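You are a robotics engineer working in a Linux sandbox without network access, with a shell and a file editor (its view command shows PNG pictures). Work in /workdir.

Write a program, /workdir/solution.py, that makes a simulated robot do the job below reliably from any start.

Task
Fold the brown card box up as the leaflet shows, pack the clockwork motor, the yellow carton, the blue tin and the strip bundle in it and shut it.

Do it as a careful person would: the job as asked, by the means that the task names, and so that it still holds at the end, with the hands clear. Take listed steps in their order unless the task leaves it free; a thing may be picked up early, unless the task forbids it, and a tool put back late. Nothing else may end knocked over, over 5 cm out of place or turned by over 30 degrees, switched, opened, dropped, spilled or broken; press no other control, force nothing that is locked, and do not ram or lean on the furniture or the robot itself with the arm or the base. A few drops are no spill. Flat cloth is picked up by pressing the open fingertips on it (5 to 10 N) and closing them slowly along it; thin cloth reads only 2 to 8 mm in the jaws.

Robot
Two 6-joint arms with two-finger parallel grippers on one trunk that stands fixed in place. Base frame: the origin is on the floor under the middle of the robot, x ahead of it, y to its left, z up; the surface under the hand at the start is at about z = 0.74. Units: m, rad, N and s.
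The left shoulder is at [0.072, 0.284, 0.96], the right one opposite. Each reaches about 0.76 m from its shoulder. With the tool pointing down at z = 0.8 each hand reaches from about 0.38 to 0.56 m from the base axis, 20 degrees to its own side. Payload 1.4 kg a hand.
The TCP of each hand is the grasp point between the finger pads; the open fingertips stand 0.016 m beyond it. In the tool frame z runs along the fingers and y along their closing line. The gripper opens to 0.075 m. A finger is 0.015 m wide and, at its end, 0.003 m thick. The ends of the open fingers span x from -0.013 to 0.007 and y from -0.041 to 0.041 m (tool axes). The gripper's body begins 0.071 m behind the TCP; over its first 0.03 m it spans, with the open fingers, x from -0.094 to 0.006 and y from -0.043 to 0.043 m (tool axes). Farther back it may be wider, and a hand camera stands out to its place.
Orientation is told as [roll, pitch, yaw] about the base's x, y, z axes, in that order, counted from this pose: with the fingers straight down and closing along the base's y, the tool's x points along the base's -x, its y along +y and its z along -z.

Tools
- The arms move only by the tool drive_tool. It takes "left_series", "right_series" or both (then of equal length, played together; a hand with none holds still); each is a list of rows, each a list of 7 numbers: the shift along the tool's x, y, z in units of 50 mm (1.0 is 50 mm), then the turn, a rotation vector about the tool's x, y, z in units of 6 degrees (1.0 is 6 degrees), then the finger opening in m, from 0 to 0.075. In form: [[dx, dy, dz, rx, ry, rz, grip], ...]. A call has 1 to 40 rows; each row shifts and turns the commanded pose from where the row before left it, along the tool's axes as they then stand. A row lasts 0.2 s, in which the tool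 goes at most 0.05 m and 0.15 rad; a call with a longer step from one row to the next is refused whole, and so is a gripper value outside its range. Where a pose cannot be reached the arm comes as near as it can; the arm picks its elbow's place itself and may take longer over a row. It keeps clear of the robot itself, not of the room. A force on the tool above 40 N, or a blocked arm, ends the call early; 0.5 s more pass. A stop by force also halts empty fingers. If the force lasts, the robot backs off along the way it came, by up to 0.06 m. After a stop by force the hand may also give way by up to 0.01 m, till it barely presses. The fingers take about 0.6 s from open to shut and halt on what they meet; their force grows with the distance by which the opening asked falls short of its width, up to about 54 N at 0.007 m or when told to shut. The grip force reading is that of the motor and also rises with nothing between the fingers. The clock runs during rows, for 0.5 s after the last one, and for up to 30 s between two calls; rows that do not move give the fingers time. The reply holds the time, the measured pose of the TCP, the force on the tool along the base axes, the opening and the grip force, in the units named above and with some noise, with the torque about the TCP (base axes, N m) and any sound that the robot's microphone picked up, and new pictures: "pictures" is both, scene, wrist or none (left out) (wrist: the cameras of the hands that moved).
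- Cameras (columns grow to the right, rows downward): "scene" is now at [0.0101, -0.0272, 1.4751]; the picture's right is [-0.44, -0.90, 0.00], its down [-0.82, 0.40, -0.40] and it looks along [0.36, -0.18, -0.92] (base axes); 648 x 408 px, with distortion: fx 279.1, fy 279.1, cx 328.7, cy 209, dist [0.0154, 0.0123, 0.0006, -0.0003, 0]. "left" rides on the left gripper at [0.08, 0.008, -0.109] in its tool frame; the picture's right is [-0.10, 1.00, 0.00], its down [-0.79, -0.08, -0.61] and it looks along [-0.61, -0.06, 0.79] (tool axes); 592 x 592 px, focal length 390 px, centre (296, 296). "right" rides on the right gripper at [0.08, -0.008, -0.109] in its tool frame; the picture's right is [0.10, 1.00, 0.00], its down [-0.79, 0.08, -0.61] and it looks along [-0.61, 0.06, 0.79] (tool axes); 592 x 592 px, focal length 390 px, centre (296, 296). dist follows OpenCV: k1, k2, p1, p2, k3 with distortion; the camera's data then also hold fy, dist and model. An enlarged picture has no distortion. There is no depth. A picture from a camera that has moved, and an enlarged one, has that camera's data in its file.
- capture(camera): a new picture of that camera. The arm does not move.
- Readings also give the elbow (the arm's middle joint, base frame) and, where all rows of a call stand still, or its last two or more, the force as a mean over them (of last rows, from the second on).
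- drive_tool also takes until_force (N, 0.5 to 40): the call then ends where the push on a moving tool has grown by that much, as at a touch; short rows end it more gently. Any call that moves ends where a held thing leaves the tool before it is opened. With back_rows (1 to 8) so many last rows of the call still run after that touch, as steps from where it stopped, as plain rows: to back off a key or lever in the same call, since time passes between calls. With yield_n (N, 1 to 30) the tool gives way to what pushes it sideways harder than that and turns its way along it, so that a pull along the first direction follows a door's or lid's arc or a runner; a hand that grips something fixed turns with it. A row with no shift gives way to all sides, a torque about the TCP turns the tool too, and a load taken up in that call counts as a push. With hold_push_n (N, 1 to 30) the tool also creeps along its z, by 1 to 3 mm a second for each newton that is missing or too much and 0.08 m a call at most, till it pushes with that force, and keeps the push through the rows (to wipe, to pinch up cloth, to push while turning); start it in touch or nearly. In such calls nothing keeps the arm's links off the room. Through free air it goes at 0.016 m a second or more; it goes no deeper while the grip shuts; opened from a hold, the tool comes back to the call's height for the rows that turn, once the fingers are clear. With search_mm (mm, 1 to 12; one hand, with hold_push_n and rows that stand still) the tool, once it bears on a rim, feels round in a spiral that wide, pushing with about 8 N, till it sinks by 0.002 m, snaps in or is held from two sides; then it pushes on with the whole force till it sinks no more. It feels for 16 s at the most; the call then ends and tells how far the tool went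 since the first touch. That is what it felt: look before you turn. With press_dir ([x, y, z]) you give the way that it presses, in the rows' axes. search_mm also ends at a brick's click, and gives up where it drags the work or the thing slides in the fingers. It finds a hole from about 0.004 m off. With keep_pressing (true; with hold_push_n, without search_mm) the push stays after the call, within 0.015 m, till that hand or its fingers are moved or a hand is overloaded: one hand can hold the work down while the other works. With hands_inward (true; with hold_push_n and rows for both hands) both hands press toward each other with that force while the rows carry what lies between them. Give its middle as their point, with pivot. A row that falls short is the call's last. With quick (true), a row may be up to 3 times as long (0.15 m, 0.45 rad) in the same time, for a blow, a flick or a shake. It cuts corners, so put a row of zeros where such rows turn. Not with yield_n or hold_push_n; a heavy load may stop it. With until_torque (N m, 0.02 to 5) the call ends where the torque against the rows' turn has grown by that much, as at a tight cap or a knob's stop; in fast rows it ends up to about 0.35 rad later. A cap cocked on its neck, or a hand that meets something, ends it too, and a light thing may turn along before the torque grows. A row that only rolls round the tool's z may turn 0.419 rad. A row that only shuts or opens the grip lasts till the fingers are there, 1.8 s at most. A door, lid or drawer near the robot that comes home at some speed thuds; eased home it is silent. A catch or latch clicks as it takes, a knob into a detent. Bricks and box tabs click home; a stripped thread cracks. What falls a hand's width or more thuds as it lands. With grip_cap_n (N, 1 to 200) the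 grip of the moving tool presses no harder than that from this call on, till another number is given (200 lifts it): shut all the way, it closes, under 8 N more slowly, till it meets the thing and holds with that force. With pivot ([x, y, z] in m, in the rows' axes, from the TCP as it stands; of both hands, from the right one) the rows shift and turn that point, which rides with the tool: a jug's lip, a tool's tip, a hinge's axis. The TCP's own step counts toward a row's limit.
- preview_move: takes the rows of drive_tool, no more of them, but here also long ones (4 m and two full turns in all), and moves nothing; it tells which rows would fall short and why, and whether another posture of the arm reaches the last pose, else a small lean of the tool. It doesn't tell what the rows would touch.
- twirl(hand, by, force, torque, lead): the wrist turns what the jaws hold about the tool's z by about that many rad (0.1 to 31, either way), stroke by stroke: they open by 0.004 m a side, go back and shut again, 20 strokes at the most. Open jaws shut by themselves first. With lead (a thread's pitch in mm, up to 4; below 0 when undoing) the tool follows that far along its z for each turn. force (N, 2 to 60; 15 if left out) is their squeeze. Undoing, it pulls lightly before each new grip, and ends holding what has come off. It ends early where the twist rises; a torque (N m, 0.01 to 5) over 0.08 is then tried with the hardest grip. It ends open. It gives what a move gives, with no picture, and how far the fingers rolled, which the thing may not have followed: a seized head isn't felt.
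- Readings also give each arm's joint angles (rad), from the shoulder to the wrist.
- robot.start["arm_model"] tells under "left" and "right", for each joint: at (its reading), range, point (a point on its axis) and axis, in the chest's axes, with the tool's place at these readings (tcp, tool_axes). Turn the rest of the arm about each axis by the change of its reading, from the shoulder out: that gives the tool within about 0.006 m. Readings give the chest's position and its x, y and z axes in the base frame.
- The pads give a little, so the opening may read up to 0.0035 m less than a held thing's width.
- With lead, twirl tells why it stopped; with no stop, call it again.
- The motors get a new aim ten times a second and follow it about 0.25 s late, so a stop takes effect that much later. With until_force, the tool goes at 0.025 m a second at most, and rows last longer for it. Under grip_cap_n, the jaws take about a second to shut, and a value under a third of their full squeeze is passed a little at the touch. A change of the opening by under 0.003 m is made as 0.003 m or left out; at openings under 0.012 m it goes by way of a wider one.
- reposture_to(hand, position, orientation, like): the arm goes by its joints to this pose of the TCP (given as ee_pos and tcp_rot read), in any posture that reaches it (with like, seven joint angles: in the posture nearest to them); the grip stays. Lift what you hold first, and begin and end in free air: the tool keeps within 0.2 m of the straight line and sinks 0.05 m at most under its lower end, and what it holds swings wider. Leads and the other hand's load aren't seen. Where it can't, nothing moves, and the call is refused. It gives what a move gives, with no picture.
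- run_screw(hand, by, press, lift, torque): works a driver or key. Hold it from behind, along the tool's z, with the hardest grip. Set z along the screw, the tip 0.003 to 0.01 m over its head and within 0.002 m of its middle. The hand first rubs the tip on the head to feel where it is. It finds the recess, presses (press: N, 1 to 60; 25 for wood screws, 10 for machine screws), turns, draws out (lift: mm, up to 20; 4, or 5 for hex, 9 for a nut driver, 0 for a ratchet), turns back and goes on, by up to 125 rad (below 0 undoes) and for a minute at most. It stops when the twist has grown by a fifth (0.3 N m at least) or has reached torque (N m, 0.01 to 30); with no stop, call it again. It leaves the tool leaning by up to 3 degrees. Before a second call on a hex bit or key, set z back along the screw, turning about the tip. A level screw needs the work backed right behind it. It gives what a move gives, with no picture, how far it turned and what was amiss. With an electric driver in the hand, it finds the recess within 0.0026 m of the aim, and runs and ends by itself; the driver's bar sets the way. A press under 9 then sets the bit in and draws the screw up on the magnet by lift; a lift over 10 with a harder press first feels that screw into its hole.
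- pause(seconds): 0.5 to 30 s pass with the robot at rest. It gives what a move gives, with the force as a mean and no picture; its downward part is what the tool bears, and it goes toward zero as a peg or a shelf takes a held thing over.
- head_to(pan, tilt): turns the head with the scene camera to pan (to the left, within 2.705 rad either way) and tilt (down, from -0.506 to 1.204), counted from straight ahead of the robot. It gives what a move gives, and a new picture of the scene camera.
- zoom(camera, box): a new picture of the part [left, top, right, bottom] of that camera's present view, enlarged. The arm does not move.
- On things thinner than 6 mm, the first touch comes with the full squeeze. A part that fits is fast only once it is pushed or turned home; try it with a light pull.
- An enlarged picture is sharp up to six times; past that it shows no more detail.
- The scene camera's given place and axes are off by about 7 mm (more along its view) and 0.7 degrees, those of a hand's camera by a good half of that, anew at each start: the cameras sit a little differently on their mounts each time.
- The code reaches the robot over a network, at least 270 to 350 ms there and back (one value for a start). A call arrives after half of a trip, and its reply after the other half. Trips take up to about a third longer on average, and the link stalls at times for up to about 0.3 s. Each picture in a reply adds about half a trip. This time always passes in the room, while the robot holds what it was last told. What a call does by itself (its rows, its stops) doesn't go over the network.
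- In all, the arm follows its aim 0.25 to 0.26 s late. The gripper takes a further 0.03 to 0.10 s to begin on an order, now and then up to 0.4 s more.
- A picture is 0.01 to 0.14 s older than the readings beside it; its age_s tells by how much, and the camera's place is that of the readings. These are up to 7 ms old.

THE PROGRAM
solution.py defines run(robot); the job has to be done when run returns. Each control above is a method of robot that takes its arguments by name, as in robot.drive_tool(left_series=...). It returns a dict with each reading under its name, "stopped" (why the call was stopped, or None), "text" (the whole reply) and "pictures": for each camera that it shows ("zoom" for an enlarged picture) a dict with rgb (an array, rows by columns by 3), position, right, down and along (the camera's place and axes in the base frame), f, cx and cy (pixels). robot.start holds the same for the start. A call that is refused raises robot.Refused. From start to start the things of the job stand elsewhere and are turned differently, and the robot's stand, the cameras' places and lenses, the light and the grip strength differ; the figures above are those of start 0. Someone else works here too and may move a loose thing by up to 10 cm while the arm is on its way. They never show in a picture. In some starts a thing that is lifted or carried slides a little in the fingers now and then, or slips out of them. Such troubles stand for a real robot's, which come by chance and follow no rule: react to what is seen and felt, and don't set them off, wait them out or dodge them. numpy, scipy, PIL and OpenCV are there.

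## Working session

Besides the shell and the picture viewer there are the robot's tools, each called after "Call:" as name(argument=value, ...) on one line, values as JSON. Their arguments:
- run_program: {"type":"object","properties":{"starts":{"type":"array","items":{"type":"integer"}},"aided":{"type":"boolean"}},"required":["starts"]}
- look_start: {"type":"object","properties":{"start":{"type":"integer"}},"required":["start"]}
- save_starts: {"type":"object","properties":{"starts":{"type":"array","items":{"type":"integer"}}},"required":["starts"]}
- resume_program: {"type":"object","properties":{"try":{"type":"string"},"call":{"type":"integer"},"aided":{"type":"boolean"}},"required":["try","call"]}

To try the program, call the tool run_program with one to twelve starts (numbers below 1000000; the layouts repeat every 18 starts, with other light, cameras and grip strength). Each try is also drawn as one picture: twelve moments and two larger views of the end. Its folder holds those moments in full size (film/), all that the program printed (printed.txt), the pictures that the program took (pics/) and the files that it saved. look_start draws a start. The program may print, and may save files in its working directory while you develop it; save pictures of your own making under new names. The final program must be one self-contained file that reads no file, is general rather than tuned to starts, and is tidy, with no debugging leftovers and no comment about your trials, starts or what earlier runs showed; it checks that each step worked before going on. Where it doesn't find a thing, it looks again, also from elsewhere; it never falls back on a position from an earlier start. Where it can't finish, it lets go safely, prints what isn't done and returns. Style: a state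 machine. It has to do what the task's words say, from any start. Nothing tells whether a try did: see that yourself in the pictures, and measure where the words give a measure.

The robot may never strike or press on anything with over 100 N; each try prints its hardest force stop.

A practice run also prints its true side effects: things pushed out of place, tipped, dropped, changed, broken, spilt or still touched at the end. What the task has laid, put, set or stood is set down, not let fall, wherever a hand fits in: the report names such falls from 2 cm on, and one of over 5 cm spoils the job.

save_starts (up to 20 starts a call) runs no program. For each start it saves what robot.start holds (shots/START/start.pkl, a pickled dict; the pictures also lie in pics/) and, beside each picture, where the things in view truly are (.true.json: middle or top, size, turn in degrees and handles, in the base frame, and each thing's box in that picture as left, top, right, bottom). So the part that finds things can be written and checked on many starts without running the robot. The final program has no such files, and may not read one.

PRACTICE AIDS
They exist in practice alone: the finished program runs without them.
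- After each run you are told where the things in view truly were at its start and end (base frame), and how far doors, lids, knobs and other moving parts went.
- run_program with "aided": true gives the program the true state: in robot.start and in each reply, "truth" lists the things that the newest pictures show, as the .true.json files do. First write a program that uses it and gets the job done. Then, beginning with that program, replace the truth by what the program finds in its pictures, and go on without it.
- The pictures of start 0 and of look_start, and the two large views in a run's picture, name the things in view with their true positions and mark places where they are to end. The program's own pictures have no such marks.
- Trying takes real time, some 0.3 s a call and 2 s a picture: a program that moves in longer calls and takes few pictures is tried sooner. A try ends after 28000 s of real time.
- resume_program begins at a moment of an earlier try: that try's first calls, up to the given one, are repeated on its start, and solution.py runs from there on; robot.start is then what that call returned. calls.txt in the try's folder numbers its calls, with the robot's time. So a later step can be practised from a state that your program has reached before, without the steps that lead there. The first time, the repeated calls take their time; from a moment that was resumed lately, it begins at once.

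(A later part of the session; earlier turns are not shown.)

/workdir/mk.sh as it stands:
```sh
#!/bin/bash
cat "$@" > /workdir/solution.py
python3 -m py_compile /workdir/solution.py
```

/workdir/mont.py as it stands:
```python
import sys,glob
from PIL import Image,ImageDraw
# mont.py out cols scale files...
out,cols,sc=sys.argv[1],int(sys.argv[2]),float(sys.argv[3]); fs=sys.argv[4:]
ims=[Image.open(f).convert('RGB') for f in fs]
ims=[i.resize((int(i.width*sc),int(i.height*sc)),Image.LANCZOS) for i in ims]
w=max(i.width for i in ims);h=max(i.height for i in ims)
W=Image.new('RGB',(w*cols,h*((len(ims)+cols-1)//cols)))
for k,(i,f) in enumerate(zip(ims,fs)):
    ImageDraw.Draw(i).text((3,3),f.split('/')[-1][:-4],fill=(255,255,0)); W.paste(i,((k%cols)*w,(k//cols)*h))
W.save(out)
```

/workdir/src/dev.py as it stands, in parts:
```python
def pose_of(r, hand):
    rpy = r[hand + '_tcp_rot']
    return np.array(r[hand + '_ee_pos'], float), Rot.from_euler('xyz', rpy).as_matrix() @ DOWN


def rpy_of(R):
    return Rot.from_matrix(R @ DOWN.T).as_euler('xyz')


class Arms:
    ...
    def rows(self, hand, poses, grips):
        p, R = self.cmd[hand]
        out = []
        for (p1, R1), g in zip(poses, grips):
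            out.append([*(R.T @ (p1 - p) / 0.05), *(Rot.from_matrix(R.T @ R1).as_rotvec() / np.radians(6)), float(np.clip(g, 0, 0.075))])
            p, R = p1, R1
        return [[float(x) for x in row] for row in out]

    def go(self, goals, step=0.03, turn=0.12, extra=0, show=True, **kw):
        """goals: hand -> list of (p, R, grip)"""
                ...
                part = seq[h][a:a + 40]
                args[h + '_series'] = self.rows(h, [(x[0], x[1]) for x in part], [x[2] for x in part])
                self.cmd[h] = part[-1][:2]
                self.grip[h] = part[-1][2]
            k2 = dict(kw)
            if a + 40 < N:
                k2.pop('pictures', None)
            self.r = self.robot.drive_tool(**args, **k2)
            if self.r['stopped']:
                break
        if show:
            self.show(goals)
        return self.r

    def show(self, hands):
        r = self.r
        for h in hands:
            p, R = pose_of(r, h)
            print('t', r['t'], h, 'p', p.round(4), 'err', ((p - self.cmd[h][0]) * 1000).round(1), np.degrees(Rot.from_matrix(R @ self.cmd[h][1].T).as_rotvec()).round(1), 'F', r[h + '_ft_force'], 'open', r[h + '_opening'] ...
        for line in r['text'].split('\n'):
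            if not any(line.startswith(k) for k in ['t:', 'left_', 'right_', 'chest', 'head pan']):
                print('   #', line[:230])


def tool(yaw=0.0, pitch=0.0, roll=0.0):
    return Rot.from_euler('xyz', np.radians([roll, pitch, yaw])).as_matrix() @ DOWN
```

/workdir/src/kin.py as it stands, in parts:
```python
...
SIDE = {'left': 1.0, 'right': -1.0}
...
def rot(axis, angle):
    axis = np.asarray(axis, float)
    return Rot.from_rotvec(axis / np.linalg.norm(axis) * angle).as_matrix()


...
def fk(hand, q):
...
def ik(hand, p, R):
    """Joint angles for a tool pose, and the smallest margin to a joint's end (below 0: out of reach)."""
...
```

View /workdir/pics/a.png

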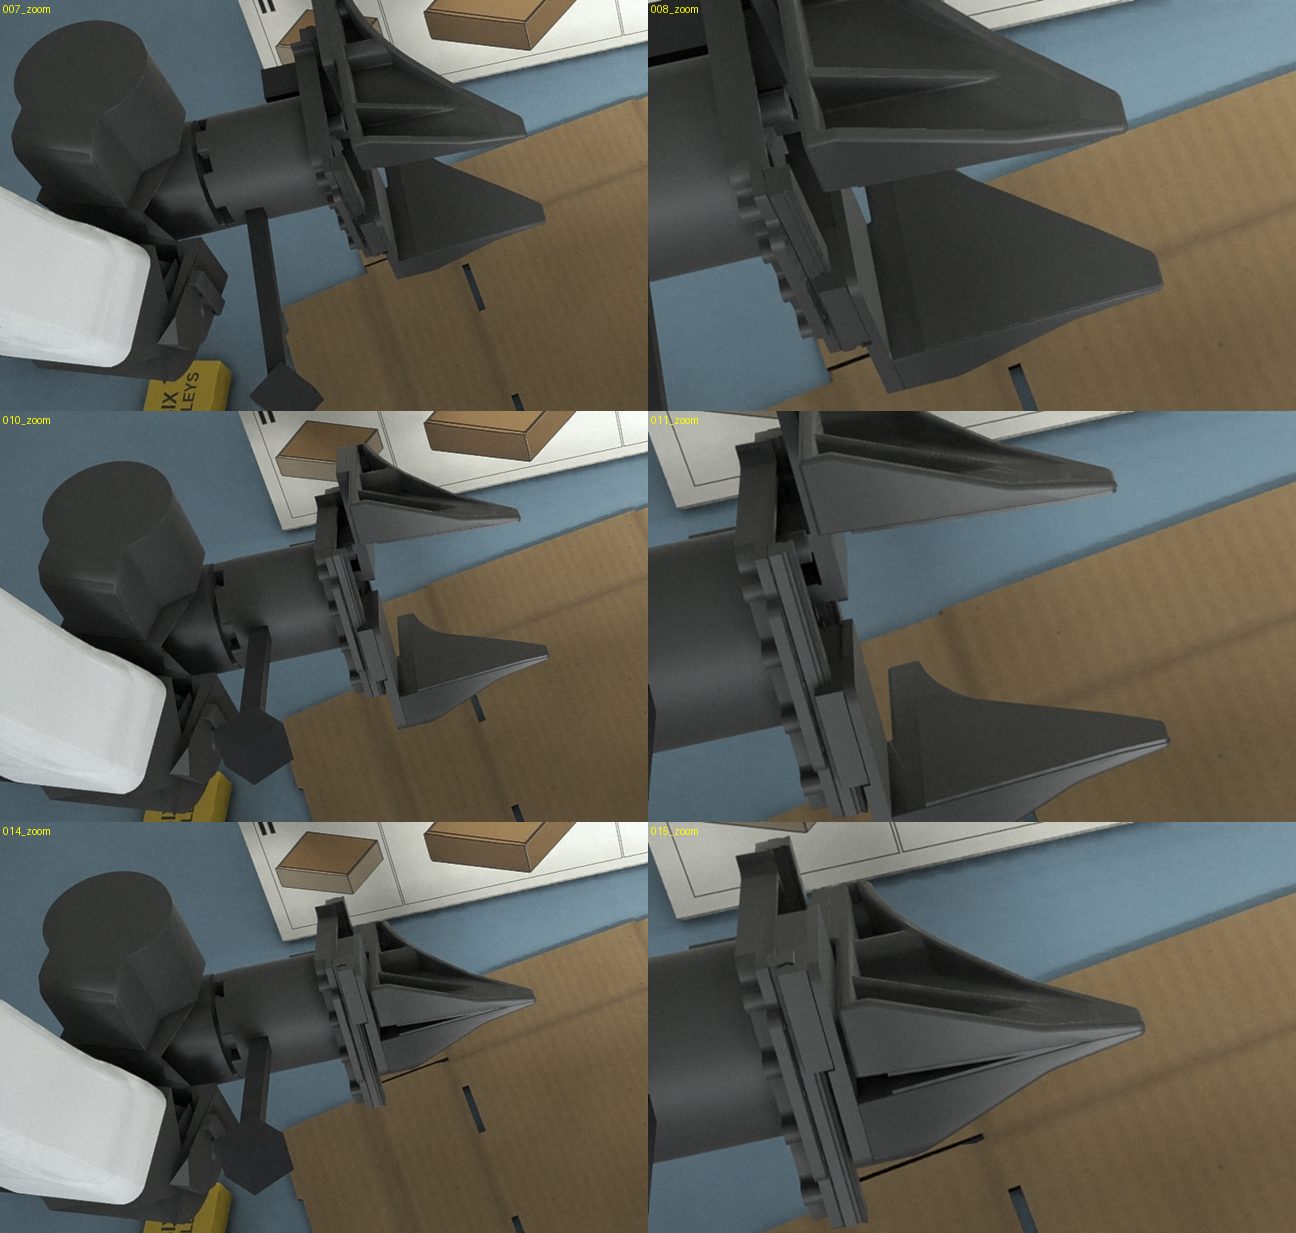

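```bash
cd /workdir; python3 - <<'EOF'
s=open('src/dev.py').read()
s=s.replace("""            if self.r['stopped']:
                break
""","""            if self.r['stopped'] or 'out of reach' in self.r['text']:
                for h in goals:
                    self.cmd[h] = pose_of(self.r, h)
                break
""")
s=s.replace("'chest', 'head pan']):","'chest', 'head pan', 'left joints allow', 'right joints allow']):")
s+='''

SHORT = {'left side': 'LS', 'right side': 'RS', 'left front ear': 'LFE', 'right front ear': 'RFE', 'front wall': 'FW', 'wall top': 'WT', 'inner wall': 'IW',
         'left back ear': 'LBE', 'right back ear': 'RBE', 'back wall': 'BW', 'lid': 'LID', 'left lid wing': 'LW', 'right lid wing': 'RW', 'lid flap': 'FL'}


def truth(r):
    T = {t['name']: t for t in r.get('truth', [])}
    b = T.get('brown card box', {})
    print('   TRUTH', b.get('centre'), b.get('yaw'), b.get('tilt'), ' '.join('%s=%.0f' % (v, T['brown card box ' + k]['now']) for k, v in SHORT.items() if 'brown card box ' + k in T))
    return T


class Frame:
    def __init__(self, c, yaw):
        self.c = np.array([c[0], c[1], 0.74]); self.yaw = yaw
        self.R = rot([0, 0, 1], np.radians(yaw))

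    def p(self, x, y, z):
        return self.c + self.R @ np.array([x, y, z]) / 1000

    def inv(self, p):
        return self.R.T @ (p - self.c) * 1000


def look(robot, P, half):
    if not hasattr(look, 'c'):
        look.c = robot.start['pictures']['scene'] if 'scene' in robot.start['pictures'] else robot.capture(camera='scene')['pictures']['scene']
    c = look.c
    d = np.array(P) - c['position']
    u = c['cx'] + c['f'] * (d @ c['right']) / (d @ c['along']); v = c['cy'] + c['f'] * (d @ c['down']) / (d @ c['along'])
    w = c['f'] * half / (d @ c['along'])
    return robot.zoom(camera='scene', box=[int(u - w * 1.57), int(v - w), int(u + w * 1.57), int(v + w)])


def tip(P, R, y=0.0):
    """TCP for a fingertip point at P; y: offset of that point along the tool's y"""
    return P - R @ np.array([0, y, 0.016])
'''
open('src/dev.py','w').write(s)
EOF
cat > e2.py <<'EOF'

def run(robot):
    A = Arms(robot)
    T = truth(robot.start)
    B = Frame(T['brown card box']['centre'], T['brown card box']['yaw'])
    Rr = tool(yaw=8)
    Rl = tool(yaw=8-90)
    A.go({'left': [([0.35, 0.15, 0.9], tool(-40), 0)], 'right': [(tip(B.p(20,50,60),Rr), Rr, 0)]})
    A.go({'right': [(tip(B.p(20,50,15),Rr), Rr, 0)]})
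    A.go({'right': [(tip(B.p(20,50,-20),Rr), Rr, 0)]},until_force=4)
    A.go({'right': [(None,None,None)]},extra=2)
    A.go({'right': [(None,None,None)]},extra=4,hold_push_n=10,keep_pressing=True)
    A.go({'left': [(tip(B.p(-165,-30,80),Rl), Rl, 0),(tip(B.p(-165,-30,15),Rl), Rl, 0)]})
    A.go({'left': [(tip(B.p(-165,-30,-20),Rl), Rl, 0)]},until_force=3)
    A.go({'left': [(None,None,None)]},extra=2)
    truth(look(robot,B.p(-80,0,30),0.13))
    z0=B.inv(A.cmd['left'][0])[2]-16
    print('z0',z0)
    for x in [-155,-148,-144,-140]:
        A.go({'left': [(tip(B.p(x,-30,z0),Rl), Rl, 0)]},step=0.004)
        print(B.inv(pose_of(A.r,'left')[0]))
    truth(look(robot,B.p(-80,0,30),0.13))
    for x,z in [(-139,6),(-138,12),(-134,20),(-120,30),(-100,36),(-90,36),(-75,36)]:
        A.go({'left': [(tip(B.p(x,-30,z0+z),Rl), Rl, 0)]},step=0.005)
        truth(A.r)
        truth(look(robot,B.p(-80,0,30),0.13))
    A.go({'left': [(tip(B.p(-160,-30,70),Rl), Rl, 0)]},step=0.02)
    truth(look(robot,B.p(-80,0,30),0.13))
    A.show(['right'])
EOF
./mk.sh src/kin.py src/dev.py e2.py
```

```text
(no output)
```

Call:
run_program(starts=[8], aided=true)

```text
start 8: the program ran to its end; ended at 31 s after 30 calls; force stops 0; side effects: spares box is still touched; picture: runs/004_start8/film.png
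truly, at the start (base frame, m): brown card box middle [0.35, -0.035, 0.741], turned -172.0 degrees; clockwork motor middle [0.425, -0.527, 0.751], turned 76.0 degrees; brown card box inside top [0.35, -0.037, 0.743], turned -172.0 degrees; yellow carton middle [0.348, 0.237, 0.751], turned -16.0 degrees; blue tin middle [0.436, 0.315, 0.751], turned 154.0 degrees; strip bundle middle [0.287, -0.477, 0.748], turned 47.0 degrees; brown card box right front ear middle [0.217, 0.055, 0.741], turned to -0.0 degrees (shut 90.0, open 0.0); brown card box front wall middle [0.335, 0.073, 0.741], turned to -0.0 degrees (shut 90.0, open 0.0); brown card box wall top middle [0.33, 0.104, 0.741], turned to -0.0 degrees (shut 90.0, open 0.0); brown card box inner wall middle [0.326, 0.134, 0.741], turned to -0.0 degrees (shut 90.0, open 0.0); brown card box right side middle [0.231, -0.052, 0.741], turned to 0.0 degrees (shut 90.0, open 0.0); brown card box right lid wing middle [0.272, -0.265, 0.741], turned to 0.0 degrees (shut 90.0, open 0.0); brown card box lid middle [0.379, -0.247, 0.741], turned to 0.0 degrees (shut 90.0, open 0.0); brown card box back wall middle [0.364, -0.144, 0.741], turned to -0.0 degrees (shut 90.0, open 0.0); brown card box right back ear middle [0.246, -0.158, 0.741], turned to 0.0 degrees (shut 90.0, open 0.0); brown card box left front ear middle [0.453, 0.088, 0.741], turned to -0.0 degrees (shut 90.0, open 0.0)
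truly, at the end (base frame, m): brown card box middle [0.35, -0.035, 0.741], turned -172.0 degrees; clockwork motor middle [0.425, -0.527, 0.751], turned 76.0 degrees; brown card box inside top [0.35, -0.037, 0.743], turned -172.0 degrees; yellow carton middle [0.348, 0.237, 0.751], turned -16.0 degrees; blue tin middle [0.436, 0.315, 0.751], turned 154.0 degrees; strip bundle middle [0.287, -0.477, 0.748], turned 47.0 degrees; brown card box back wall middle [0.364, -0.144, 0.741], turned to 0.0 degrees (shut 90.0, open 0.0); brown card box right back ear middle [0.246, -0.158, 0.741], turned to 0.0 degrees (shut 90.0, open 0.0); brown card box right side middle [0.231, -0.052, 0.741], turned to 0.0 degrees (shut 90.0, open 0.0); brown card box left front ear middle [0.453, 0.088, 0.742], turned to -0.0 degrees (shut 90.0, open 0.0); brown card box left back ear middle [0.482, -0.126, 0.741], turned to 0.0 degrees (shut 90.0, open 0.0); brown card box left side middle [0.468, -0.019, 0.741], turned to 0.0 degrees (shut 90.0, open 0.0); brown card box lid middle [0.379, -0.247, 0.741], turned to -0.0 degrees (shut 90.0, open 0.0); brown card box front wall middle [0.335, 0.073, 0.741], turned to -0.0 degrees (shut 90.0, open 0.0); brown card box wall top middle [0.33, 0.104, 0.741], turned to 0.0 degrees (shut 90.0, open 0.0); brown card box inner wall middle [0.326, 0.134, 0.741], turned to 0.0 degrees (shut 90.0, open 0.0)
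truly, parts that move: brown card box right front ear turns from 90 (shut) to 0 (open) degrees: -0 at the start, -0 to -0 on the way, -0 at the end; brown card box front wall turns from 90 (shut) to 0 (open) degrees: -0 at the start, -0 to -0 on the way, -0 at the end; brown card box wall top turns from 90 (shut) to 0 (open) degrees: -0 at the start, -0 to -0 on the way, 0 at the end; brown card box inner wall turns from 90 (shut) to 0 (open) degrees: -0 at the start, -0 to -0 on the way, 0 at the end; brown card box right side turns from 90 (shut) to 0 (open) degrees: 0 at the start, 0 to 0 on the way, 0 at the end; brown card box right lid wing turns from 90 (shut) to 0 (open) degrees: 0 at the start, 0 to 0 on the way, 0 at the end; brown card box lid turns from 90 (shut) to 0 (open) degrees: 0 at the start, 0 to 0 on the way, -0 at the end; brown card box back wall turns from 90 (shut) to 0 (open) degrees: -0 at the start, -0 to -0 on the way, 0 at the end
0.741] -172.0 0 LS=0 RS=0 LFE=-0 FW=-0 WT=0 IW=0 LBE=0 RBE=0 BW=0 LID=-0
   TRUTH [0.35, -0.035, 0.741] -172.0 0 LS=0 RS=0 LFE=-0 FW=-0 WT=0 IW=0 LBE=0 RBE=0 BW=0 LID=-0
t 24.1 left p [0.4359 0.0822 0.8712] err [0. 0. 0.] [0. 0. 0.] F [1.2, 0.2, -0.4] open 0.0 44.8 
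   # left hand out of reach, approached as far as the arm can: row 1 (row 1: the arm would meet the other arm; short by 0.005 m and 0.017 rad)
   TRUTH [0.35, -0.035, 0.741] -172.0 0 LS=0 RS=0 LFE=-0 FW=-0 WT=0 IW=0 LBE=0 RBE=0 BW=0 LID=-0
   TRUTH [0.35, -0.035, 0.741] -172.0 0 LS=0 RS=0 LFE=-0 FW=-0 WT=0 IW=0 LBE=0 RBE=0 BW=0 LID=-0
t 25.7 left p [0.4359 0.0822 0.8712] err [0. 0. 0.] [0. 0. 0.] F [-0.6, 0.1, -0.4] open 0.0 45.2 
   # left hand out of reach, approached as far as the arm can: row 1 (row 1: the arm would meet the other arm; short by 0.005 m and 0.017 rad)
   TRUTH [0.35, -0.035, 0.741] -172.0 0 LS=0 RS=0 LFE=-0 FW=-0 WT=0 IW=0 LBE=0 RBE=0 BW=0 LID=-0
   TRUTH [0.35, -0.035, 0.741] -172.0 0 LS=0 RS=0 LFE=-0 FW=-0 WT=0 IW=0 LBE=0 RBE=0 BW=0 LID=-0
t 27.2 left p [0.4359 0.0822 0.8712] err [0. 0. 0.] [0. 0. 0.] F [0.4, 0.9, 0.7] open 0.0 45.9 
   # left hand out of reach, approached as far as the arm can: row 1 (row 1: the arm would meet the other arm; short by 0.005 m and 0.017 rad)
   TRUTH [0.35, -0.035, 0.741] -172.0 0 LS=0 RS=0 LFE=-0 FW=-0 WT=0 IW=0 LBE=0 RBE=0 BW=0 LID=-0
   TRUTH [0.35, -0.035, 0.741] -172.0 0 LS=0 RS=0 LFE=-0 FW=-0 WT=0 IW=0 LBE=0 RBE=0 BW=0 LID=-0
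t 28.8 left p [0.4359 0.0822 0.8712] err [0. 0. 0.] [0. 0. 0.] F [0.4, -0.4, -0.5] open 0.0 45.0 
   # left hand out of reach, approached as far as the arm can: row 1 (row 1: the arm would meet the other arm; short by 0.005 m and 0.017 rad)
   TRUTH [0.35, -0.035, 0.741] -172.0 0 LS=0 RS=0 LFE=-0 FW=-0 WT=0 IW=0 LBE=0 RBE=0 BW=0 LID=-0
   TRUTH [0.35, -0.035, 0.741] -172.0 0 LS=0 RS=0 LFE=-0 FW=-0 WT=0 IW=0 LBE=0 RBE=0 BW=0 LID=-0
t 30.3 left p [0.4359 0.0822 0.8712] err [0. 0. 0.] [0. 0. 0.] F [0.9, -0.8, -1.4] open 0.0 45.6 
   # left hand out of reach, approached as far as the arm can: row 1 (row 1: the arm would meet the other arm; short by 0.017 m and 0.052 rad)
   TRUTH [0.35, -0.035, 0.741] -172.0 0 LS=0 RS=0 LFE=-0 FW=-0 WT=0 IW=0 LBE=0 RBE=0 BW=0 LID=-0
t 30.3 right p [ 0.3379 -0.088   0.7587] err [-0.1  0.1 -1.5] [0.2 0.  0.5] F [-0.9, -1.3, 10.0] open 0.0 45.3 
   # left hand out of reach, approached as far as the arm can: row 1 (row 1: the arm would meet the other arm; short by 0.017 m and 0.052 rad)
```

```bash
cd /workdir; head -24 runs/004_start8/printed.txt | cut -c1-200; python3 mont.py pics/a.png 2 1 runs/004_start8/film/11* $(ls runs/004_start8/pics/*zoom.png | tail -1)
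```

```text
   TRUTH [0.35, -0.035, 0.741] -172.0 0 RS=0 LFE=-0 RFE=-0 FW=-0 WT=-0 IW=-0 RBE=0 BW=-0 LID=0 RW=0
t 2.3 left p [0.3508 0.1514 0.9022] err [0.8 1.4 2.2] [-0.1 -0.1  0.1] F [0.6, -0.4, 0.2] open 0.0 45.0 
t 2.3 right p [ 0.3379 -0.0892  0.8163] err [ 0.7 -1.9  0.3] [-0.   0.2 -0.2] F [-1.4, -2.5, 0.9] open 0.0 44.5 
t 3.5 right p [ 0.3384 -0.0869  0.7723] err [1.2 0.4 1.3] [ 0.1 -0.1 -0.2] F [-1.4, -0.8, 1.2] open 0.0 45.1 
t 5.4 right p [ 0.338  -0.0881  0.7602] err [0. 0. 0.] [0. 0. 0.] F [1.2, 0.1, 1.0] open 0.0 44.5 stopped in row 2 (right hand): the force on the tool changed by as much as was asked; the commanded po
   # stopped in row 2 (right hand): the force on the tool changed by as much as was asked; the commanded pose now lies on the row's line, as far along as the tool got
t 6.8 right p [ 0.3381 -0.0885  0.7602] err [ 0.1 -0.4  0. ] [0.1 0.  0.3] F [0.6, -0.1, 0.8] open 0.0 44.7 
t 8.7 right p [ 0.3382 -0.0885  0.759 ] err [ 0.2 -0.4 -1.2] [ 0.2 -0.1  0.5] F [-0.9, -1.4, 5.8] open 0.0 45.2 
t 10.5 left p [0.4342 0.0836 0.8704] err [0. 0. 0.] [0. 0. 0.] F [-1.8, 0.5, 0.5] open 0.0 45.0 
   # left hand out of reach, approached as far as the arm can: row 5 (row 5: the arm would meet the other arm; short by 0.022 m and 0.07 rad)
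t 11.7 left p [0.4346 0.0837 0.869 ] err [0. 0. 0.] [0. 0. 0.] F [1.2, -1.4, 0.1] open 0.0 44.8 stopped in row 2 (left hand): the force on the tool changed by as much as was asked; the commanded pose 
   # left hand out of reach, approached as far as the arm can: row 1 (row 1: the arm would meet the other arm; short by 0.026 m and 0.052 rad)
   # stopped in row 2 (left hand): the force on the tool changed by as much as was asked; the commanded pose now lies on the row's line, as far along as the tool got
t 13.1 left p [0.4334 0.0846 0.8677] err [-1.2  0.9 -1.3] [ 0.1  0.2 -0.3] F [0.8, 0.5, -0.2] open 0.0 45.1 
   TRUTH [0.35, -0.035, 0.741] -172.0 0 LS=0 RS=0 LFE=-0 FW=-0 WT=-0 IW=-0 LBE=0 RBE=0 BW=0 LID=-0
z0 112.99999999999994
t 14.8 left p [0.4361 0.082  0.8714] err [0. 0. 0.] [0. 0. 0.] F [1.4, -1.4, 0.8] open 0.0 44.8 
   # left hand out of reach, approached as far as the arm can: row 2 (row 2: the arm would meet the other arm; short by 0.004 m and 0.017 rad)
[-101.54533353 -103.87856005  131.4       ]
t 15.9 left p [0.4359 0.0822 0.8712] err [0. 0. 0.] [0. 0. 0.] F [0.5, -0.4, 0.5] open 0.0 45.1 
   # left hand out of reach, approached as far as the arm can: row 1 (row 1: the arm would meet the other arm; short by 0.005 m and 0.017 rad)
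[-101.37511454 -104.10444828  131.2       ]
t 16.9 left p [0.4359 0.0822 0.8712] err [0. 0. 0.] [0. 0. 0.] F [0.0, 0.4, 0.3] open 0.0 44.4 
   # left hand out of reach, approached as far as the arm can: row 1 (row 1: the arm would meet the other arm; short by 0.004 m and 0.017 rad)
```

View /workdir/pics/a.png

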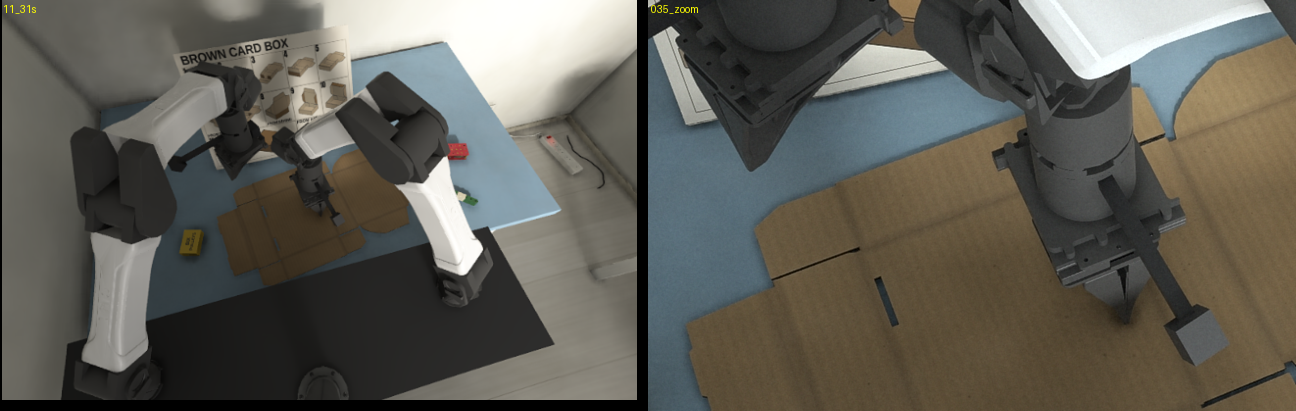

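```bash
cd /workdir; python3 - <<'EOF'
s=open('src/dev.py').read()
s='''
_log = open('log.txt', 'w', buffering=1)
_print = print


def print(*a, **k):
    _print(*a, **k, file=_log)


'''+s
open('src/dev.py','w').write(s)
EOF
cat > e3.py <<'EOF'
import json
def run(robot):
    A = Arms(robot)
    rng=np.random.default_rng(1)
    A.go({'left': [([0.38, 0.3, 0.9], tool(), None)], 'right': [([0.38, -0.3, 0.9], tool(), None)]})
    out=[]
    def rnd(h):
        while True:
            t=rng.uniform(0,70); a=rng.uniform(0,360)
            R=rot([np.cos(np.radians(a)),np.sin(np.radians(a)),0],np.radians(t))@tool(rng.uniform(-150,150))
            p=np.array([rng.uniform(0.25,0.52),SIDE[h]*rng.uniform(-0.06,0.06),rng.uniform(0.76,0.9)])
            ok=all(ik(h,p+[0,SIDE[h]*d,0],R)[1]>0.08 for d in [0,0.05,0.1,0.15,0.2])
            if ok: return p,R
    for it in range(500):
        if it==400: A.go({'left': [(None,None,0)], 'right': [(None,None,0)]},extra=4)
        G={h:rnd(h) for h in SIDE}
        args={}
        for h in SIDE:
            p,R=G[h]
            poses=[(p+[0,SIDE[h]*(0.195-0.005*k),0],R) for k in range(40)]
            args[h+'_series']=A.rows(h,poses,[A.grip[h]]*40)
        try:
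            r=robot.preview_move(**args)
            txt=r['text']
        except robot.Refused as e:
            txt='REFUSED '+str(e)
        out.append({'G':{h:(G[h][0].tolist(),G[h][1].tolist()) for h in SIDE},'grip':A.grip['left'],'text':txt})
        if it<3: print({k:v for k,v in r.items() if k!='truth'})
    json.dump(out,open('prev.json','w'))
EOF
./mk.sh src/kin.py src/dev.py e3.py
```

```text
(no output)
```

Call:
run_program(starts=[8])

```text
start 8: the program ran to its end; ended at 176 s after 502 calls; force stops 0; side effects: none; picture: runs/005_start8/film.png
truly, at the start (base frame, m): brown card box middle [0.35, -0.035, 0.741], turned -172.0 degrees; clockwork motor middle [0.425, -0.527, 0.751], turned 76.0 degrees; brown card box inside top [0.35, -0.037, 0.743], turned -172.0 degrees; yellow carton middle [0.348, 0.237, 0.751], turned -16.0 degrees; blue tin middle [0.436, 0.315, 0.751], turned 154.0 degrees; strip bundle middle [0.287, -0.477, 0.748], turned 47.0 degrees; brown card box right front ear middle [0.217, 0.055, 0.741], turned to -0.0 degrees (shut 90.0, open 0.0); brown card box front wall middle [0.335, 0.073, 0.741], turned to -0.0 degrees (shut 90.0, open 0.0); brown card box wall top middle [0.33, 0.104, 0.741], turned to -0.0 degrees (shut 90.0, open 0.0); brown card box inner wall middle [0.326, 0.134, 0.741], turned to -0.0 degrees (shut 90.0, open 0.0); brown card box right side middle [0.231, -0.052, 0.741], turned to 0.0 degrees (shut 90.0, open 0.0); brown card box right lid wing middle [0.272, -0.265, 0.741], turned to 0.0 degrees (shut 90.0, open 0.0); brown card box lid middle [0.379, -0.247, 0.741], turned to 0.0 degrees (shut 90.0, open 0.0); brown card box back wall middle [0.364, -0.144, 0.741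], turned to -0.0 degrees (shut 90.0, open 0.0); brown card box right back ear middle [0.246, -0.158, 0.741], turned to 0.0 degrees (shut 90.0, open 0.0); brown card box left front ear middle [0.453, 0.088, 0.741], turned to -0.0 degrees (shut 90.0, open 0.0)
truly, at the end (base frame, m): brown card box middle [0.35, -0.035, 0.741], turned -172.0 degrees; clockwork motor middle [0.425, -0.527, 0.751], turned 76.0 degrees; brown card box inside top [0.35, -0.037, 0.743], turned -172.0 degrees; yellow carton middle [0.348, 0.237, 0.751], turned -16.0 degrees; blue tin middle [0.436, 0.315, 0.751], turned 154.0 degrees; strip bundle middle [0.287, -0.477, 0.748], turned 47.0 degrees; brown card box lid flap middle [0.392, -0.345, 0.741], turned to 0.0 degrees (shut 90.0, open 0.0); brown card box lid middle [0.379, -0.247, 0.741], turned to 0.0 degrees (shut 90.0, open 0.0); brown card box right lid wing middle [0.272, -0.265, 0.741], turned to 0.0 degrees (shut 90.0, open 0.0); brown card box left lid wing middle [0.486, -0.235, 0.741], turned to 0.0 degrees (shut 90.0, open 0.0); brown card box back wall middle [0.364, -0.144, 0.741], turned to -0.0 degrees (shut 90.0, open 0.0); brown card box inner wall middle [0.326, 0.134, 0.741], turned to -0.0 degrees (shut 90.0, open 0.0); brown card box right back ear middle [0.246, -0.158, 0.741], turned to 0.0 degrees (shut 90.0, open 0.0); brown card box wall top middle [0.33, 0.104, 0.741], turned to -0.0 degrees (shut 90.0, open 0.0); brown card box left back ear middle [0.482, -0.126, 0.741], turned to 0.0 degrees (shut 90.0, open 0.0); brown card box left front ear middle [0.453, 0.088, 0.741], turned to -0.0 degrees (shut 90.0, open 0.0)
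truly, parts that move: brown card box right front ear turns from 90 (shut) to 0 (open) degrees: -0 at the start, -0 to -0 on the way, -0 at the end; brown card box front wall turns from 90 (shut) to 0 (open) degrees: -0 at the start, -0 to -0 on the way, -0 at the end; brown card box wall top turns from 90 (shut) to 0 (open) degrees: -0 at the start, -0 to -0 on the way, -0 at the end; brown card box inner wall turns from 90 (shut) to 0 (open) degrees: -0 at the start, -0 to -0 on the way, -0 at the end; brown card box right side turns from 90 (shut) to 0 (open) degrees: 0 at the start, 0 to 0 on the way, 0 at the end; brown card box right lid wing turns from 90 (shut) to 0 (open) degrees: 0 at the start, 0 to 0 on the way, 0 at the end; brown card box lid turns from 90 (shut) to 0 (open) degrees: 0 at the start, 0 to 0 on the way, 0 at the end; brown card box back wall turns from 90 (shut) to 0 (open) degrees: -0 at the start, -0 to -0 on the way, -0 at the end
```

```bash
cd /workdir; ls runs/005_start8; cut -c1-900 runs/005_start8/log.txt; python3 -c "
import json,re,collections
D=json.load(open('runs/005_start8/prev.json'))
c=collections.Counter()
for d in D:
    for m in set(re.findall(r'row \d+: ([^;]*);',d['text'])): c[m]+=1
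print(c)
"
```

```text
calls.txt
film
film.png
log.txt
pics
prev.json
printed.txt
solution.py
t 2.7 left p [0.3799 0.3019 0.9004] err [-0.1  1.9  0.4] [ 0.3 -0.1 -0.1] F [-2.8, 0.0, -0.9] open 0.075 0.0 
t 2.7 right p [ 0.3779 -0.2998  0.9022] err [-2.1  0.2  2.2] [-0.2 -0.2 -0.1] F [1.9, -1.0, 0.8] open 0.075 0.1 
{'stopped': None, 'text': 'every row is in reach', 'every row is in reach': '', 'pictures': {}}
{'stopped': None, 'text': 'every row is in reach', 'every row is in reach': '', 'pictures': {}}
{'stopped': None, 'text': 'every row is in reach', 'every row is in reach': '', 'pictures': {}}
t 141.5 left p [0.3813 0.3006 0.8997] err [ 1.3  0.6 -0.3] [ 0.1 -0.1 -0.1] F [-0.3, 0.5, 0.3] open 0.0 42.5 
t 141.5 right p [ 0.3777 -0.3     0.9021] err [-2.3  0.   2.1] [-0.1 -0.2 -0.1] F [-0.3, 0.6, -0.1] open 0.0 43.1 
Counter({'the arm would meet the other arm': 94, "the arm would meet the robot's body": 18})
```

```bash
cd /workdir; python3 -c "
import json,re,collections
D=json.load(open('runs/005_start8/prev.json'))
print(collections.Counter(d['text'][:25] for d in D).most_common(8))
n=0
for d in D:
    if 'meet' in d['text']:
        print(d['text'][:700]); print('--'); n+=1
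        if n>3: break
"
```

```text
[('every row is in reach', 388), ('left hand would fall shor', 78), ('right hand would fall sho', 34)]
left hand would fall short: row 27 (row 27: the arm would meet the other arm; short by 0.004 m and 0.0 rad; another posture of the arm reaches the last pose)
--
right hand would fall short: row 34 (row 34: the arm would meet the other arm; short by 0.004 m and 0.0 rad; another posture of the arm reaches the last pose)
--
right hand would fall short: row 1, 2, 3, 4, 5, 6, 7, 8, 9, 10, 11, 12, 13, 14, 15, 16, 17, 18, 19, 20, 21, 22, 23, 24, 25, 26, 27, 28, 29, 30, 31, 32, 33, 34, 35, 36, 37, 38, 39, 40 (row 1: the arm would meet the robot's body; short by 0.011 m and 0.052 rad; no clear posture reaches the last pose from here; it does with the tool turned by [-0.017, 0.209, -0.157] rad about the base axes)
--
left hand would fall short: row 36 (row 36: the arm would meet the other arm; short by 0.004 m and 0.0 rad; another posture of the arm reaches the last pose)
--
```

```bash
cd /workdir; cat > t.py <<'EOF'
import sys,json,re; sys.path.insert(0,'src')
from kin import *
D=json.load(open('runs/005_start8/prev.json'))
n=0
for d in D[:40]:
    G={h:(np.array(d['G'][h][0]),np.array(d['G'][h][1])) for h in SIDE}
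    W={h:fk(h,ik(h,*G[h])[0])[2] for h in SIDE}
    print(G['left'][0].round(2),G['right'][0].round(2),W['left'][3].round(2),W['right'][3].round(2),d['text'][:70])
EOF
python3 t.py
```

```text
[0.26 0.03 0.84] [0.37 0.04 0.82] [0.37 0.15 0.9 ] [ 0.33 -0.01  0.97] every row is in reach
[ 0.33 -0.    0.9 ] [0.32 0.04 0.9 ] [0.38 0.04 1.06] [0.19 0.08 1.  ] every row is in reach
[0.27 0.02 0.88] [ 0.48 -0.05  0.83] [0.31 0.02 1.05] [ 0.49 -0.04  1.  ] every row is in reach
[0.26 0.02 0.89] [0.29 0.01 0.8 ] [0.36 0.15 0.93] [ 0.35 -0.09  0.93] every row is in reach
[0.45 0.02 0.82] [ 0.34 -0.01  0.79] [0.47 0.01 0.99] [0.24 0.13 0.84] every row is in reach
[ 0.33 -0.02  0.84] [ 0.46 -0.01  0.89] [ 0.37 -0.07  1.  ] [0.3  0.01 0.96] every row is in reach
[0.46 0.   0.78] [0.33 0.01 0.89] [ 0.38 -0.06  0.92] [0.26 0.06 1.04] every row is in reach
[ 0.37 -0.02  0.83] [ 0.35 -0.03  0.84] [ 0.27 -0.05  0.96] [ 0.42 -0.03  1.  ] every row is in reach
[ 0.44 -0.03  0.78] [ 0.48 -0.05  0.76] [ 0.43 -0.04  0.95] [ 0.34 -0.07  0.86] every row is in reach
[ 0.41 -0.03  0.8 ] [ 0.43 -0.01  0.76] [ 0.41 -0.05  0.97] [ 0.47 -0.02  0.93] every row is in reach
[ 0.35 -0.06  0.77] [0.45 0.05 0.78] [ 0.27 -0.07  0.92] [ 0.45 -0.09  0.89] every row is in reach
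[ 0.38 -0.01  0.84] [0.26 0.05 0.77] [0.41 0.06 1.  ] [0.32 0.01 0.93] left hand would fall short: row 27 (row 27: the arm would meet the oth
[0.5 0.  0.8] [0.42 0.   0.77] [ 0.47 -0.05  0.97] [0.46 0.01 0.93] every row is in reach
[ 0.42 -0.01  0.85] [ 0.51 -0.04  0.9 ] [0.47 0.   1.02] [ 0.43 -0.13  1.02] every row is in reach
[ 0.42 -0.03  0.77] [ 0.3  -0.01  0.77] [ 0.46 -0.01  0.94] [0.33 0.06 0.92] every row is in reach
[ 0.44 -0.02  0.83] [ 0.4  -0.04  0.79] [0.53 0.07 0.95] [ 0.34 -0.04  0.95] every row is in reach
[0.4  0.01 0.78] [ 0.44 -0.06  0.87] [ 0.4  -0.02  0.95] [ 0.44 -0.15  1.01] every row is in reach
[ 0.26 -0.03  0.87] [0.39 0.02 0.88] [0.35 0.08 0.97] [ 0.42 -0.02  1.05] right hand would fall short: row 34 (row 34: the arm would meet the ot
[0.5  0.04 0.78] [0.26 0.04 0.86] [0.49 0.13 0.93] [0.16 0.09 1.  ] right hand would fall short: row 1, 2, 3, 4, 5, 6, 7, 8, 9, 10, 11, 12
[0.34 0.02 0.84] [0.38 0.   0.88] [0.42 0.1  0.97] [0.25 0.   1.  ] every row is in reach
[0.37 0.01 0.83] [ 0.41 -0.03  0.78] [0.42 0.04 0.99] [ 0.36 -0.03  0.94] left hand would fall short: row 36 (row 36: the arm would meet the oth
[0.28 0.05 0.87] [0.42 0.02 0.79] [0.28 0.16 1.  ] [ 0.41 -0.04  0.95] every row is in reach
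[0.39 0.05 0.79] [ 0.51 -0.03  0.88] [ 0.36 -0.03  0.94] [ 0.46 -0.14  0.99] every row is in reach
[0.37 0.01 0.87] [ 0.48 -0.03  0.79] [0.39 0.05 1.04] [ 0.41 -0.1   0.93] every row is in reach
[0.4  0.01 0.85] [0.5  0.01 0.86] [0.43 0.01 1.02] [ 0.44 -0.02  1.02] every row is in reach
[ 0.48 -0.04  0.88] [ 0.36 -0.03  0.87] [ 0.46 -0.01  1.05] [0.26 0.05 0.99] every row is in reach
[ 0.28 -0.01  0.78] [ 0.27 -0.01  0.87] [0.43 0.03 0.86] [0.23 0.08 1.01] left hand would fall short: row 30 (row 30: the arm would meet the oth
[0.43 0.05 0.77] [ 0.49 -0.05  0.76] [ 0.36 -0.07  0.86] [ 0.5  -0.12  0.92] every row is in reach
[ 0.31 -0.01  0.86] [0.25 0.01 0.8 ] [ 0.33 -0.08  1.01] [0.09 0.04 0.86] right hand would fall short: row 1, 2, 3, 4, 5, 6, 7, 8, 9, 10, 11, 12
[ 0.26 -0.04  0.87] [0.26 0.04 0.8 ] [ 0.27 -0.07  1.04] [ 0.24 -0.1   0.9 ] right hand would fall short: row 1, 2, 3, 4, 5, 6, 7, 8, 9, 10, 11, 12
[ 0.32 -0.03  0.86] [ 0.44 -0.04  0.78] [ 0.37 -0.03  1.03] [ 0.36 -0.17  0.87] every row is in reach
[ 0.3  -0.02  0.76] [ 0.5  -0.04  0.8 ] [ 0.28 -0.03  0.93] [ 0.44 -0.04  0.96] every row is in reach
[0.34 0.01 0.9 ] [0.48 0.01 0.78] [ 0.34 -0.03  1.07] [0.41 0.02 0.93] left hand would fall short: row 26 (row 26: the arm would meet the oth
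[ 0.38 -0.    0.81] [0.4  0.03 0.8 ] [ 0.35 -0.09  0.95] [0.41 0.07 0.97] left hand would fall short: row 13 (row 13: the arm would meet the oth
[0.26 0.05 0.79] [ 0.31 -0.06  0.89] [0.36 0.17 0.86] [ 0.28 -0.18  1.01] every row is in reach
[0.4  0.03 0.8 ] [ 0.42 -0.06  0.84] [0.37 0.04 0.97] [ 0.47 -0.09  1.01] every row is in reach
[0.33 0.03 0.78] [ 0.32 -0.05  0.77] [ 0.25 -0.05  0.91] [ 0.29 -0.12  0.92] right hand would fall short: row 33 (row 33: the arm would meet the ot
[0.34 0.06 0.81] [0.35 0.01 0.81] [0.41 0.19 0.9 ] [0.22 0.12 0.85] every row is in reach
[ 0.36 -0.04  0.8 ] [0.26 0.   0.79] [ 0.42 -0.02  0.97] [0.2  0.01 0.95] right hand would fall short: row 1, 2, 3, 4, 5, 6, 7, 8, 9, 10, 11, 12
[ 0.29 -0.02  0.82] [0.52 0.03 0.84] [0.36 0.09 0.93] [0.4  0.13 0.91] every row is in reach
```

```bash
cd /workdir; cat > e3.py <<'EOF'
import json
def run(robot):
    A = Arms(robot)
    rng=np.random.default_rng(2)
    A.go({'left': [([0.38, 0.36, 0.9], tool(), None)], 'right': [([0.38, -0.3, 0.9], tool(), None)]})
    out=[]
    def rnd(h,z0,c=None):
        while True:
            t=rng.uniform(0,65); a=rng.uniform(0,360)
            R=rot([np.cos(np.radians(a)),np.sin(np.radians(a)),0],np.radians(t))@tool(rng.uniform(-150,150))
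            p=np.array([rng.uniform(0.3,0.45),SIDE[h]*rng.uniform(0.0,0.1),rng.uniform(z0,0.88)]) if c is None else c+rng.uniform(-1,1,3)*[0.1,0,0.06]
            ok=all(ik(h,p+[0,SIDE[h]*d,0],R)[1]>0.08 for d in [0,0.05,0.1,0.15,0.2,0.25])
            if ok and R[1,2]*SIDE[h]<0.3 and R[0,2]>-0.4 and fk(h,ik(h,p,R)[0])[2][3][0]>0.25: return p,R
    for o in range(24):
        g=0.075 if o%2 else 0.0
        p,R=rnd('right',0.84)
        try:
            A.r=robot.reposture_to(hand='right',position=p.tolist(),orientation=rpy_of(R).tolist())
        except robot.Refused as e:
            print('ref',e); continue
        A.cmd['right']=(p,R)
        A.go({'left': [(None,None,g)], 'right': [(None,None,g)]},extra=4)
        for it in range(25):
            pl,Rl=rnd('left',0,p)
            poses=[(pl+[0,(0.312-0.008*k),0],Rl) for k in range(40)]
            try:
                txt=robot.preview_move(left_series=A.rows('left',poses,[g]*40))['text']
            except robot.Refused as e:
                txt='REFUSED '+str(e)
            out.append({'qr':A.r['right_joint angles'],'G':(pl.tolist(),Rl.tolist()),'grip':g,'text':txt})
    json.dump(out,open('prev.json','w'))
EOF
./mk.sh src/kin.py src/dev.py e3.py
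```

```text
(no output)
```

Call:
run_program(starts=[8], aided=true)

```text
start 8: the program ran to its end; ended at 300 s after 649 calls; force stops 0; side effects: none; picture: runs/006_start8/film.png
truly, at the start (base frame, m): brown card box middle [0.35, -0.035, 0.741], turned -172.0 degrees; clockwork motor middle [0.425, -0.527, 0.751], turned 76.0 degrees; brown card box inside top [0.35, -0.037, 0.743], turned -172.0 degrees; yellow carton middle [0.348, 0.237, 0.751], turned -16.0 degrees; blue tin middle [0.436, 0.315, 0.751], turned 154.0 degrees; strip bundle middle [0.287, -0.477, 0.748], turned 47.0 degrees; brown card box right front ear middle [0.217, 0.055, 0.741], turned to -0.0 degrees (shut 90.0, open 0.0); brown card box front wall middle [0.335, 0.073, 0.741], turned to -0.0 degrees (shut 90.0, open 0.0); brown card box wall top middle [0.33, 0.104, 0.741], turned to -0.0 degrees (shut 90.0, open 0.0); brown card box inner wall middle [0.326, 0.134, 0.741], turned to -0.0 degrees (shut 90.0, open 0.0); brown card box right side middle [0.231, -0.052, 0.741], turned to 0.0 degrees (shut 90.0, open 0.0); brown card box right lid wing middle [0.272, -0.265, 0.741], turned to 0.0 degrees (shut 90.0, open 0.0); brown card box lid middle [0.379, -0.247, 0.741], turned to 0.0 degrees (shut 90.0, open 0.0); brown card box back wall middle [0.364, -0.144, 0.741], turned to -0.0 degrees (shut 90.0, open 0.0); brown card box right back ear middle [0.246, -0.158, 0.741], turned to 0.0 degrees (shut 90.0, open 0.0); brown card box left front ear middle [0.453, 0.088, 0.741], turned to -0.0 degrees (shut 90.0, open 0.0)
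truly, at the end (base frame, m): brown card box middle [0.35, -0.035, 0.741], turned -172.0 degrees; clockwork motor middle [0.425, -0.527, 0.751], turned 76.0 degrees; brown card box inside top [0.35, -0.037, 0.743], turned -172.0 degrees; yellow carton middle [0.348, 0.237, 0.751], turned -16.0 degrees; blue tin middle [0.436, 0.315, 0.751], turned 154.0 degrees; strip bundle middle [0.287, -0.477, 0.748], turned 47.0 degrees; brown card box back wall middle [0.364, -0.144, 0.741], turned to -0.0 degrees (shut 90.0, open 0.0); brown card box left back ear middle [0.482, -0.126, 0.741], turned to 0.0 degrees (shut 90.0, open 0.0); brown card box left side middle [0.468, -0.019, 0.741], turned to 0.0 degrees (shut 90.0, open 0.0); brown card box lid middle [0.379, -0.247, 0.741], turned to 0.0 degrees (shut 90.0, open 0.0); brown card box left lid wing middle [0.486, -0.235, 0.741], turned to 0.0 degrees (shut 90.0, open 0.0); brown card box right back ear middle [0.246, -0.158, 0.741], turned to 0.0 degrees (shut 90.0, open 0.0); brown card box right side middle [0.231, -0.052, 0.741], turned to 0.0 degrees (shut 90.0, open 0.0); brown card box front wall middle [0.335, 0.073, 0.741], turned to -0.0 degrees (shut 90.0, open 0.0); brown card box left front ear middle [0.453, 0.088, 0.741], turned to -0.0 degrees (shut 90.0, open 0.0); brown card box right lid wing middle [0.272, -0.265, 0.741], turned to 0.0 degrees (shut 90.0, open 0.0)
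truly, parts that move: brown card box right front ear turns from 90 (shut) to 0 (open) degrees: -0 at the start, -0 to -0 on the way, -0 at the end; brown card box front wall turns from 90 (shut) to 0 (open) degrees: -0 at the start, -0 to -0 on the way, -0 at the end; brown card box wall top turns from 90 (shut) to 0 (open) degrees: -0 at the start, -0 to -0 on the way, -0 at the end; brown card box inner wall turns from 90 (shut) to 0 (open) degrees: -0 at the start, -0 to -0 on the way, -0 at the end; brown card box right side turns from 90 (shut) to 0 (open) degrees: 0 at the start, 0 to 0 on the way, 0 at the end; brown card box right lid wing turns from 90 (shut) to 0 (open) degrees: 0 at the start, 0 to 0 on the way, 0 at the end; brown card box lid turns from 90 (shut) to 0 (open) degrees: 0 at the start, 0 to 0 on the way, 0 at the end; brown card box back wall turns from 90 (shut) to 0 (open) degrees: -0 at the start, -0 to -0 on the way, -0 at the end
```

```bash
cd /workdir; cat > t.py <<'EOF'
import sys,json,re,collections; sys.path.insert(0,'src')
from kin import *
D=json.load(open('runs/006_start8/prev.json'))
print(len(D),collections.Counter(re.sub(r'\d+','',d['text'])[:34] for d in D))
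for d in D[::25]:
    print(d['text'][:200])
EOF
python3 t.py
```

```text
600 Counter({'left hand would fall short: row , ': 393, 'every row is in reach': 188, 'left hand would fall short: row  (': 19})
left hand would fall short: row 20, 21, 22, 23, 24, 25, 26, 27, 28, 29, 30, 31, 32, 33, 34, 35, 36, 37, 38, 39, 40 (row 20: the arm would meet the other arm; short by 0.01 m and 0.0 rad; no clear post
left hand would fall short: row 23, 24, 25, 26, 27, 28, 29, 30, 31, 32, 33, 34, 35, 36, 37, 38, 39, 40 (row 23: the arm would meet the other arm; short by 0.005 m and 0.0 rad; no clear posture reaches
every row is in reach
every row is in reach
every row is in reach
left hand would fall short: row 21, 22, 23, 24, 25, 26, 27, 28, 29, 30, 31, 32, 33, 34, 35, 36, 37, 38, 39, 40 (row 21: the arm would meet the other arm; short by 0.009 m and 0.0 rad; no clear posture
every row is in reach
left hand would fall short: row 29, 30, 31, 32, 33, 34, 35, 36, 37, 38, 39, 40 (row 29: the arm would meet the other arm; short by 0.01 m and 0.0 rad; no clear posture reaches the last pose from here;
left hand would fall short: row 17, 18, 19, 20, 21, 22, 23, 24, 25, 26, 27, 28, 29, 30, 31, 32, 33, 34, 35, 36, 37, 38, 39, 40 (row 17: the arm would meet the other arm; short by 0.009 m and 0.0 rad; 
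left hand would fall short: row 23, 24, 25, 26, 27, 28, 29, 30, 31, 32, 33, 34, 35, 36, 37, 38, 39, 40 (row 23: the arm would meet the other arm; short by 0.004 m and 0.0 rad; no clear posture reaches
left hand would fall short: row 1, 2, 3, 27, 28, 29, 30, 31, 32, 33, 34, 35, 36, 37, 38, 39, 40 (row 1: joint 6 at its end (1 is at the shoulder); short by 0.005 m and 0.122 rad; no clear posture reac
left hand would fall short: row 22, 23, 24, 25, 26, 27, 28, 29, 30, 31, 32, 33, 34, 35, 36, 37, 38, 39, 40 (row 22: the arm would meet the other arm; short by 0.007 m and 0.0 rad; another posture of t
left hand would fall short: row 19, 20, 21, 22, 23, 24, 25, 26, 27, 28, 29, 30, 31, 32, 33, 34, 35, 36, 37, 38, 39, 40 (row 19: the arm would meet the other arm; short by 0.003 m and 0.0 rad; no clear
left hand would fall short: row 1, 2, 3 (row 1: joint 6 at its end (1 is at the shoulder); short by 0.003 m and 0.087 rad; another posture of the arm reaches the last pose)
left hand would fall short: row 10, 11, 12, 13, 14, 15, 16, 17, 18, 19, 20, 21, 22, 23, 24, 25, 26, 27, 28, 29, 30, 31, 32, 33, 34, 35, 36, 37, 38, 39, 40 (row 10: the arm would meet the other arm; sh
left hand would fall short: row 14, 15, 16, 17, 18, 19, 20, 21, 22, 23, 24, 25, 26, 27, 28, 29, 30, 31, 32, 33, 34, 35, 36, 37, 38, 39, 40 (row 14: the arm would meet the other arm; short by 0.009 m a
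every row is in reach
left hand would fall short: row 1, 2, 3, 23, 24, 25, 26, 27, 28, 29, 30, 31, 32, 33, 34, 35, 36, 37, 38, 39, 40 (row 1: joint 6 at its end (1 is at the shoulder); short by 0.002 m and 0.087 rad; no cl
left hand would fall short: row 19, 20, 21, 22, 23, 24, 25, 26, 27, 28, 29, 30, 31, 32, 33, 34, 35, 36, 37, 38, 39, 40 (row 19: the arm would meet the other arm; short by 0.007 m and 0.0 rad; no clear
every row is in reach
every row is in reach
left hand would fall short: row 31, 32, 33, 34, 35, 36, 37, 38, 39, 40 (row 31: the arm would meet the other arm; short by 0.01 m and 0.0 rad; no clear posture reaches the last pose from here; it does
every row is in reach
left hand would fall short: row 32, 33, 34, 35, 36, 37, 38, 39, 40 (row 32: the arm would meet the other arm; short by 0.008 m and 0.0 rad; no clear posture reaches the last pose from here; it does wi
```

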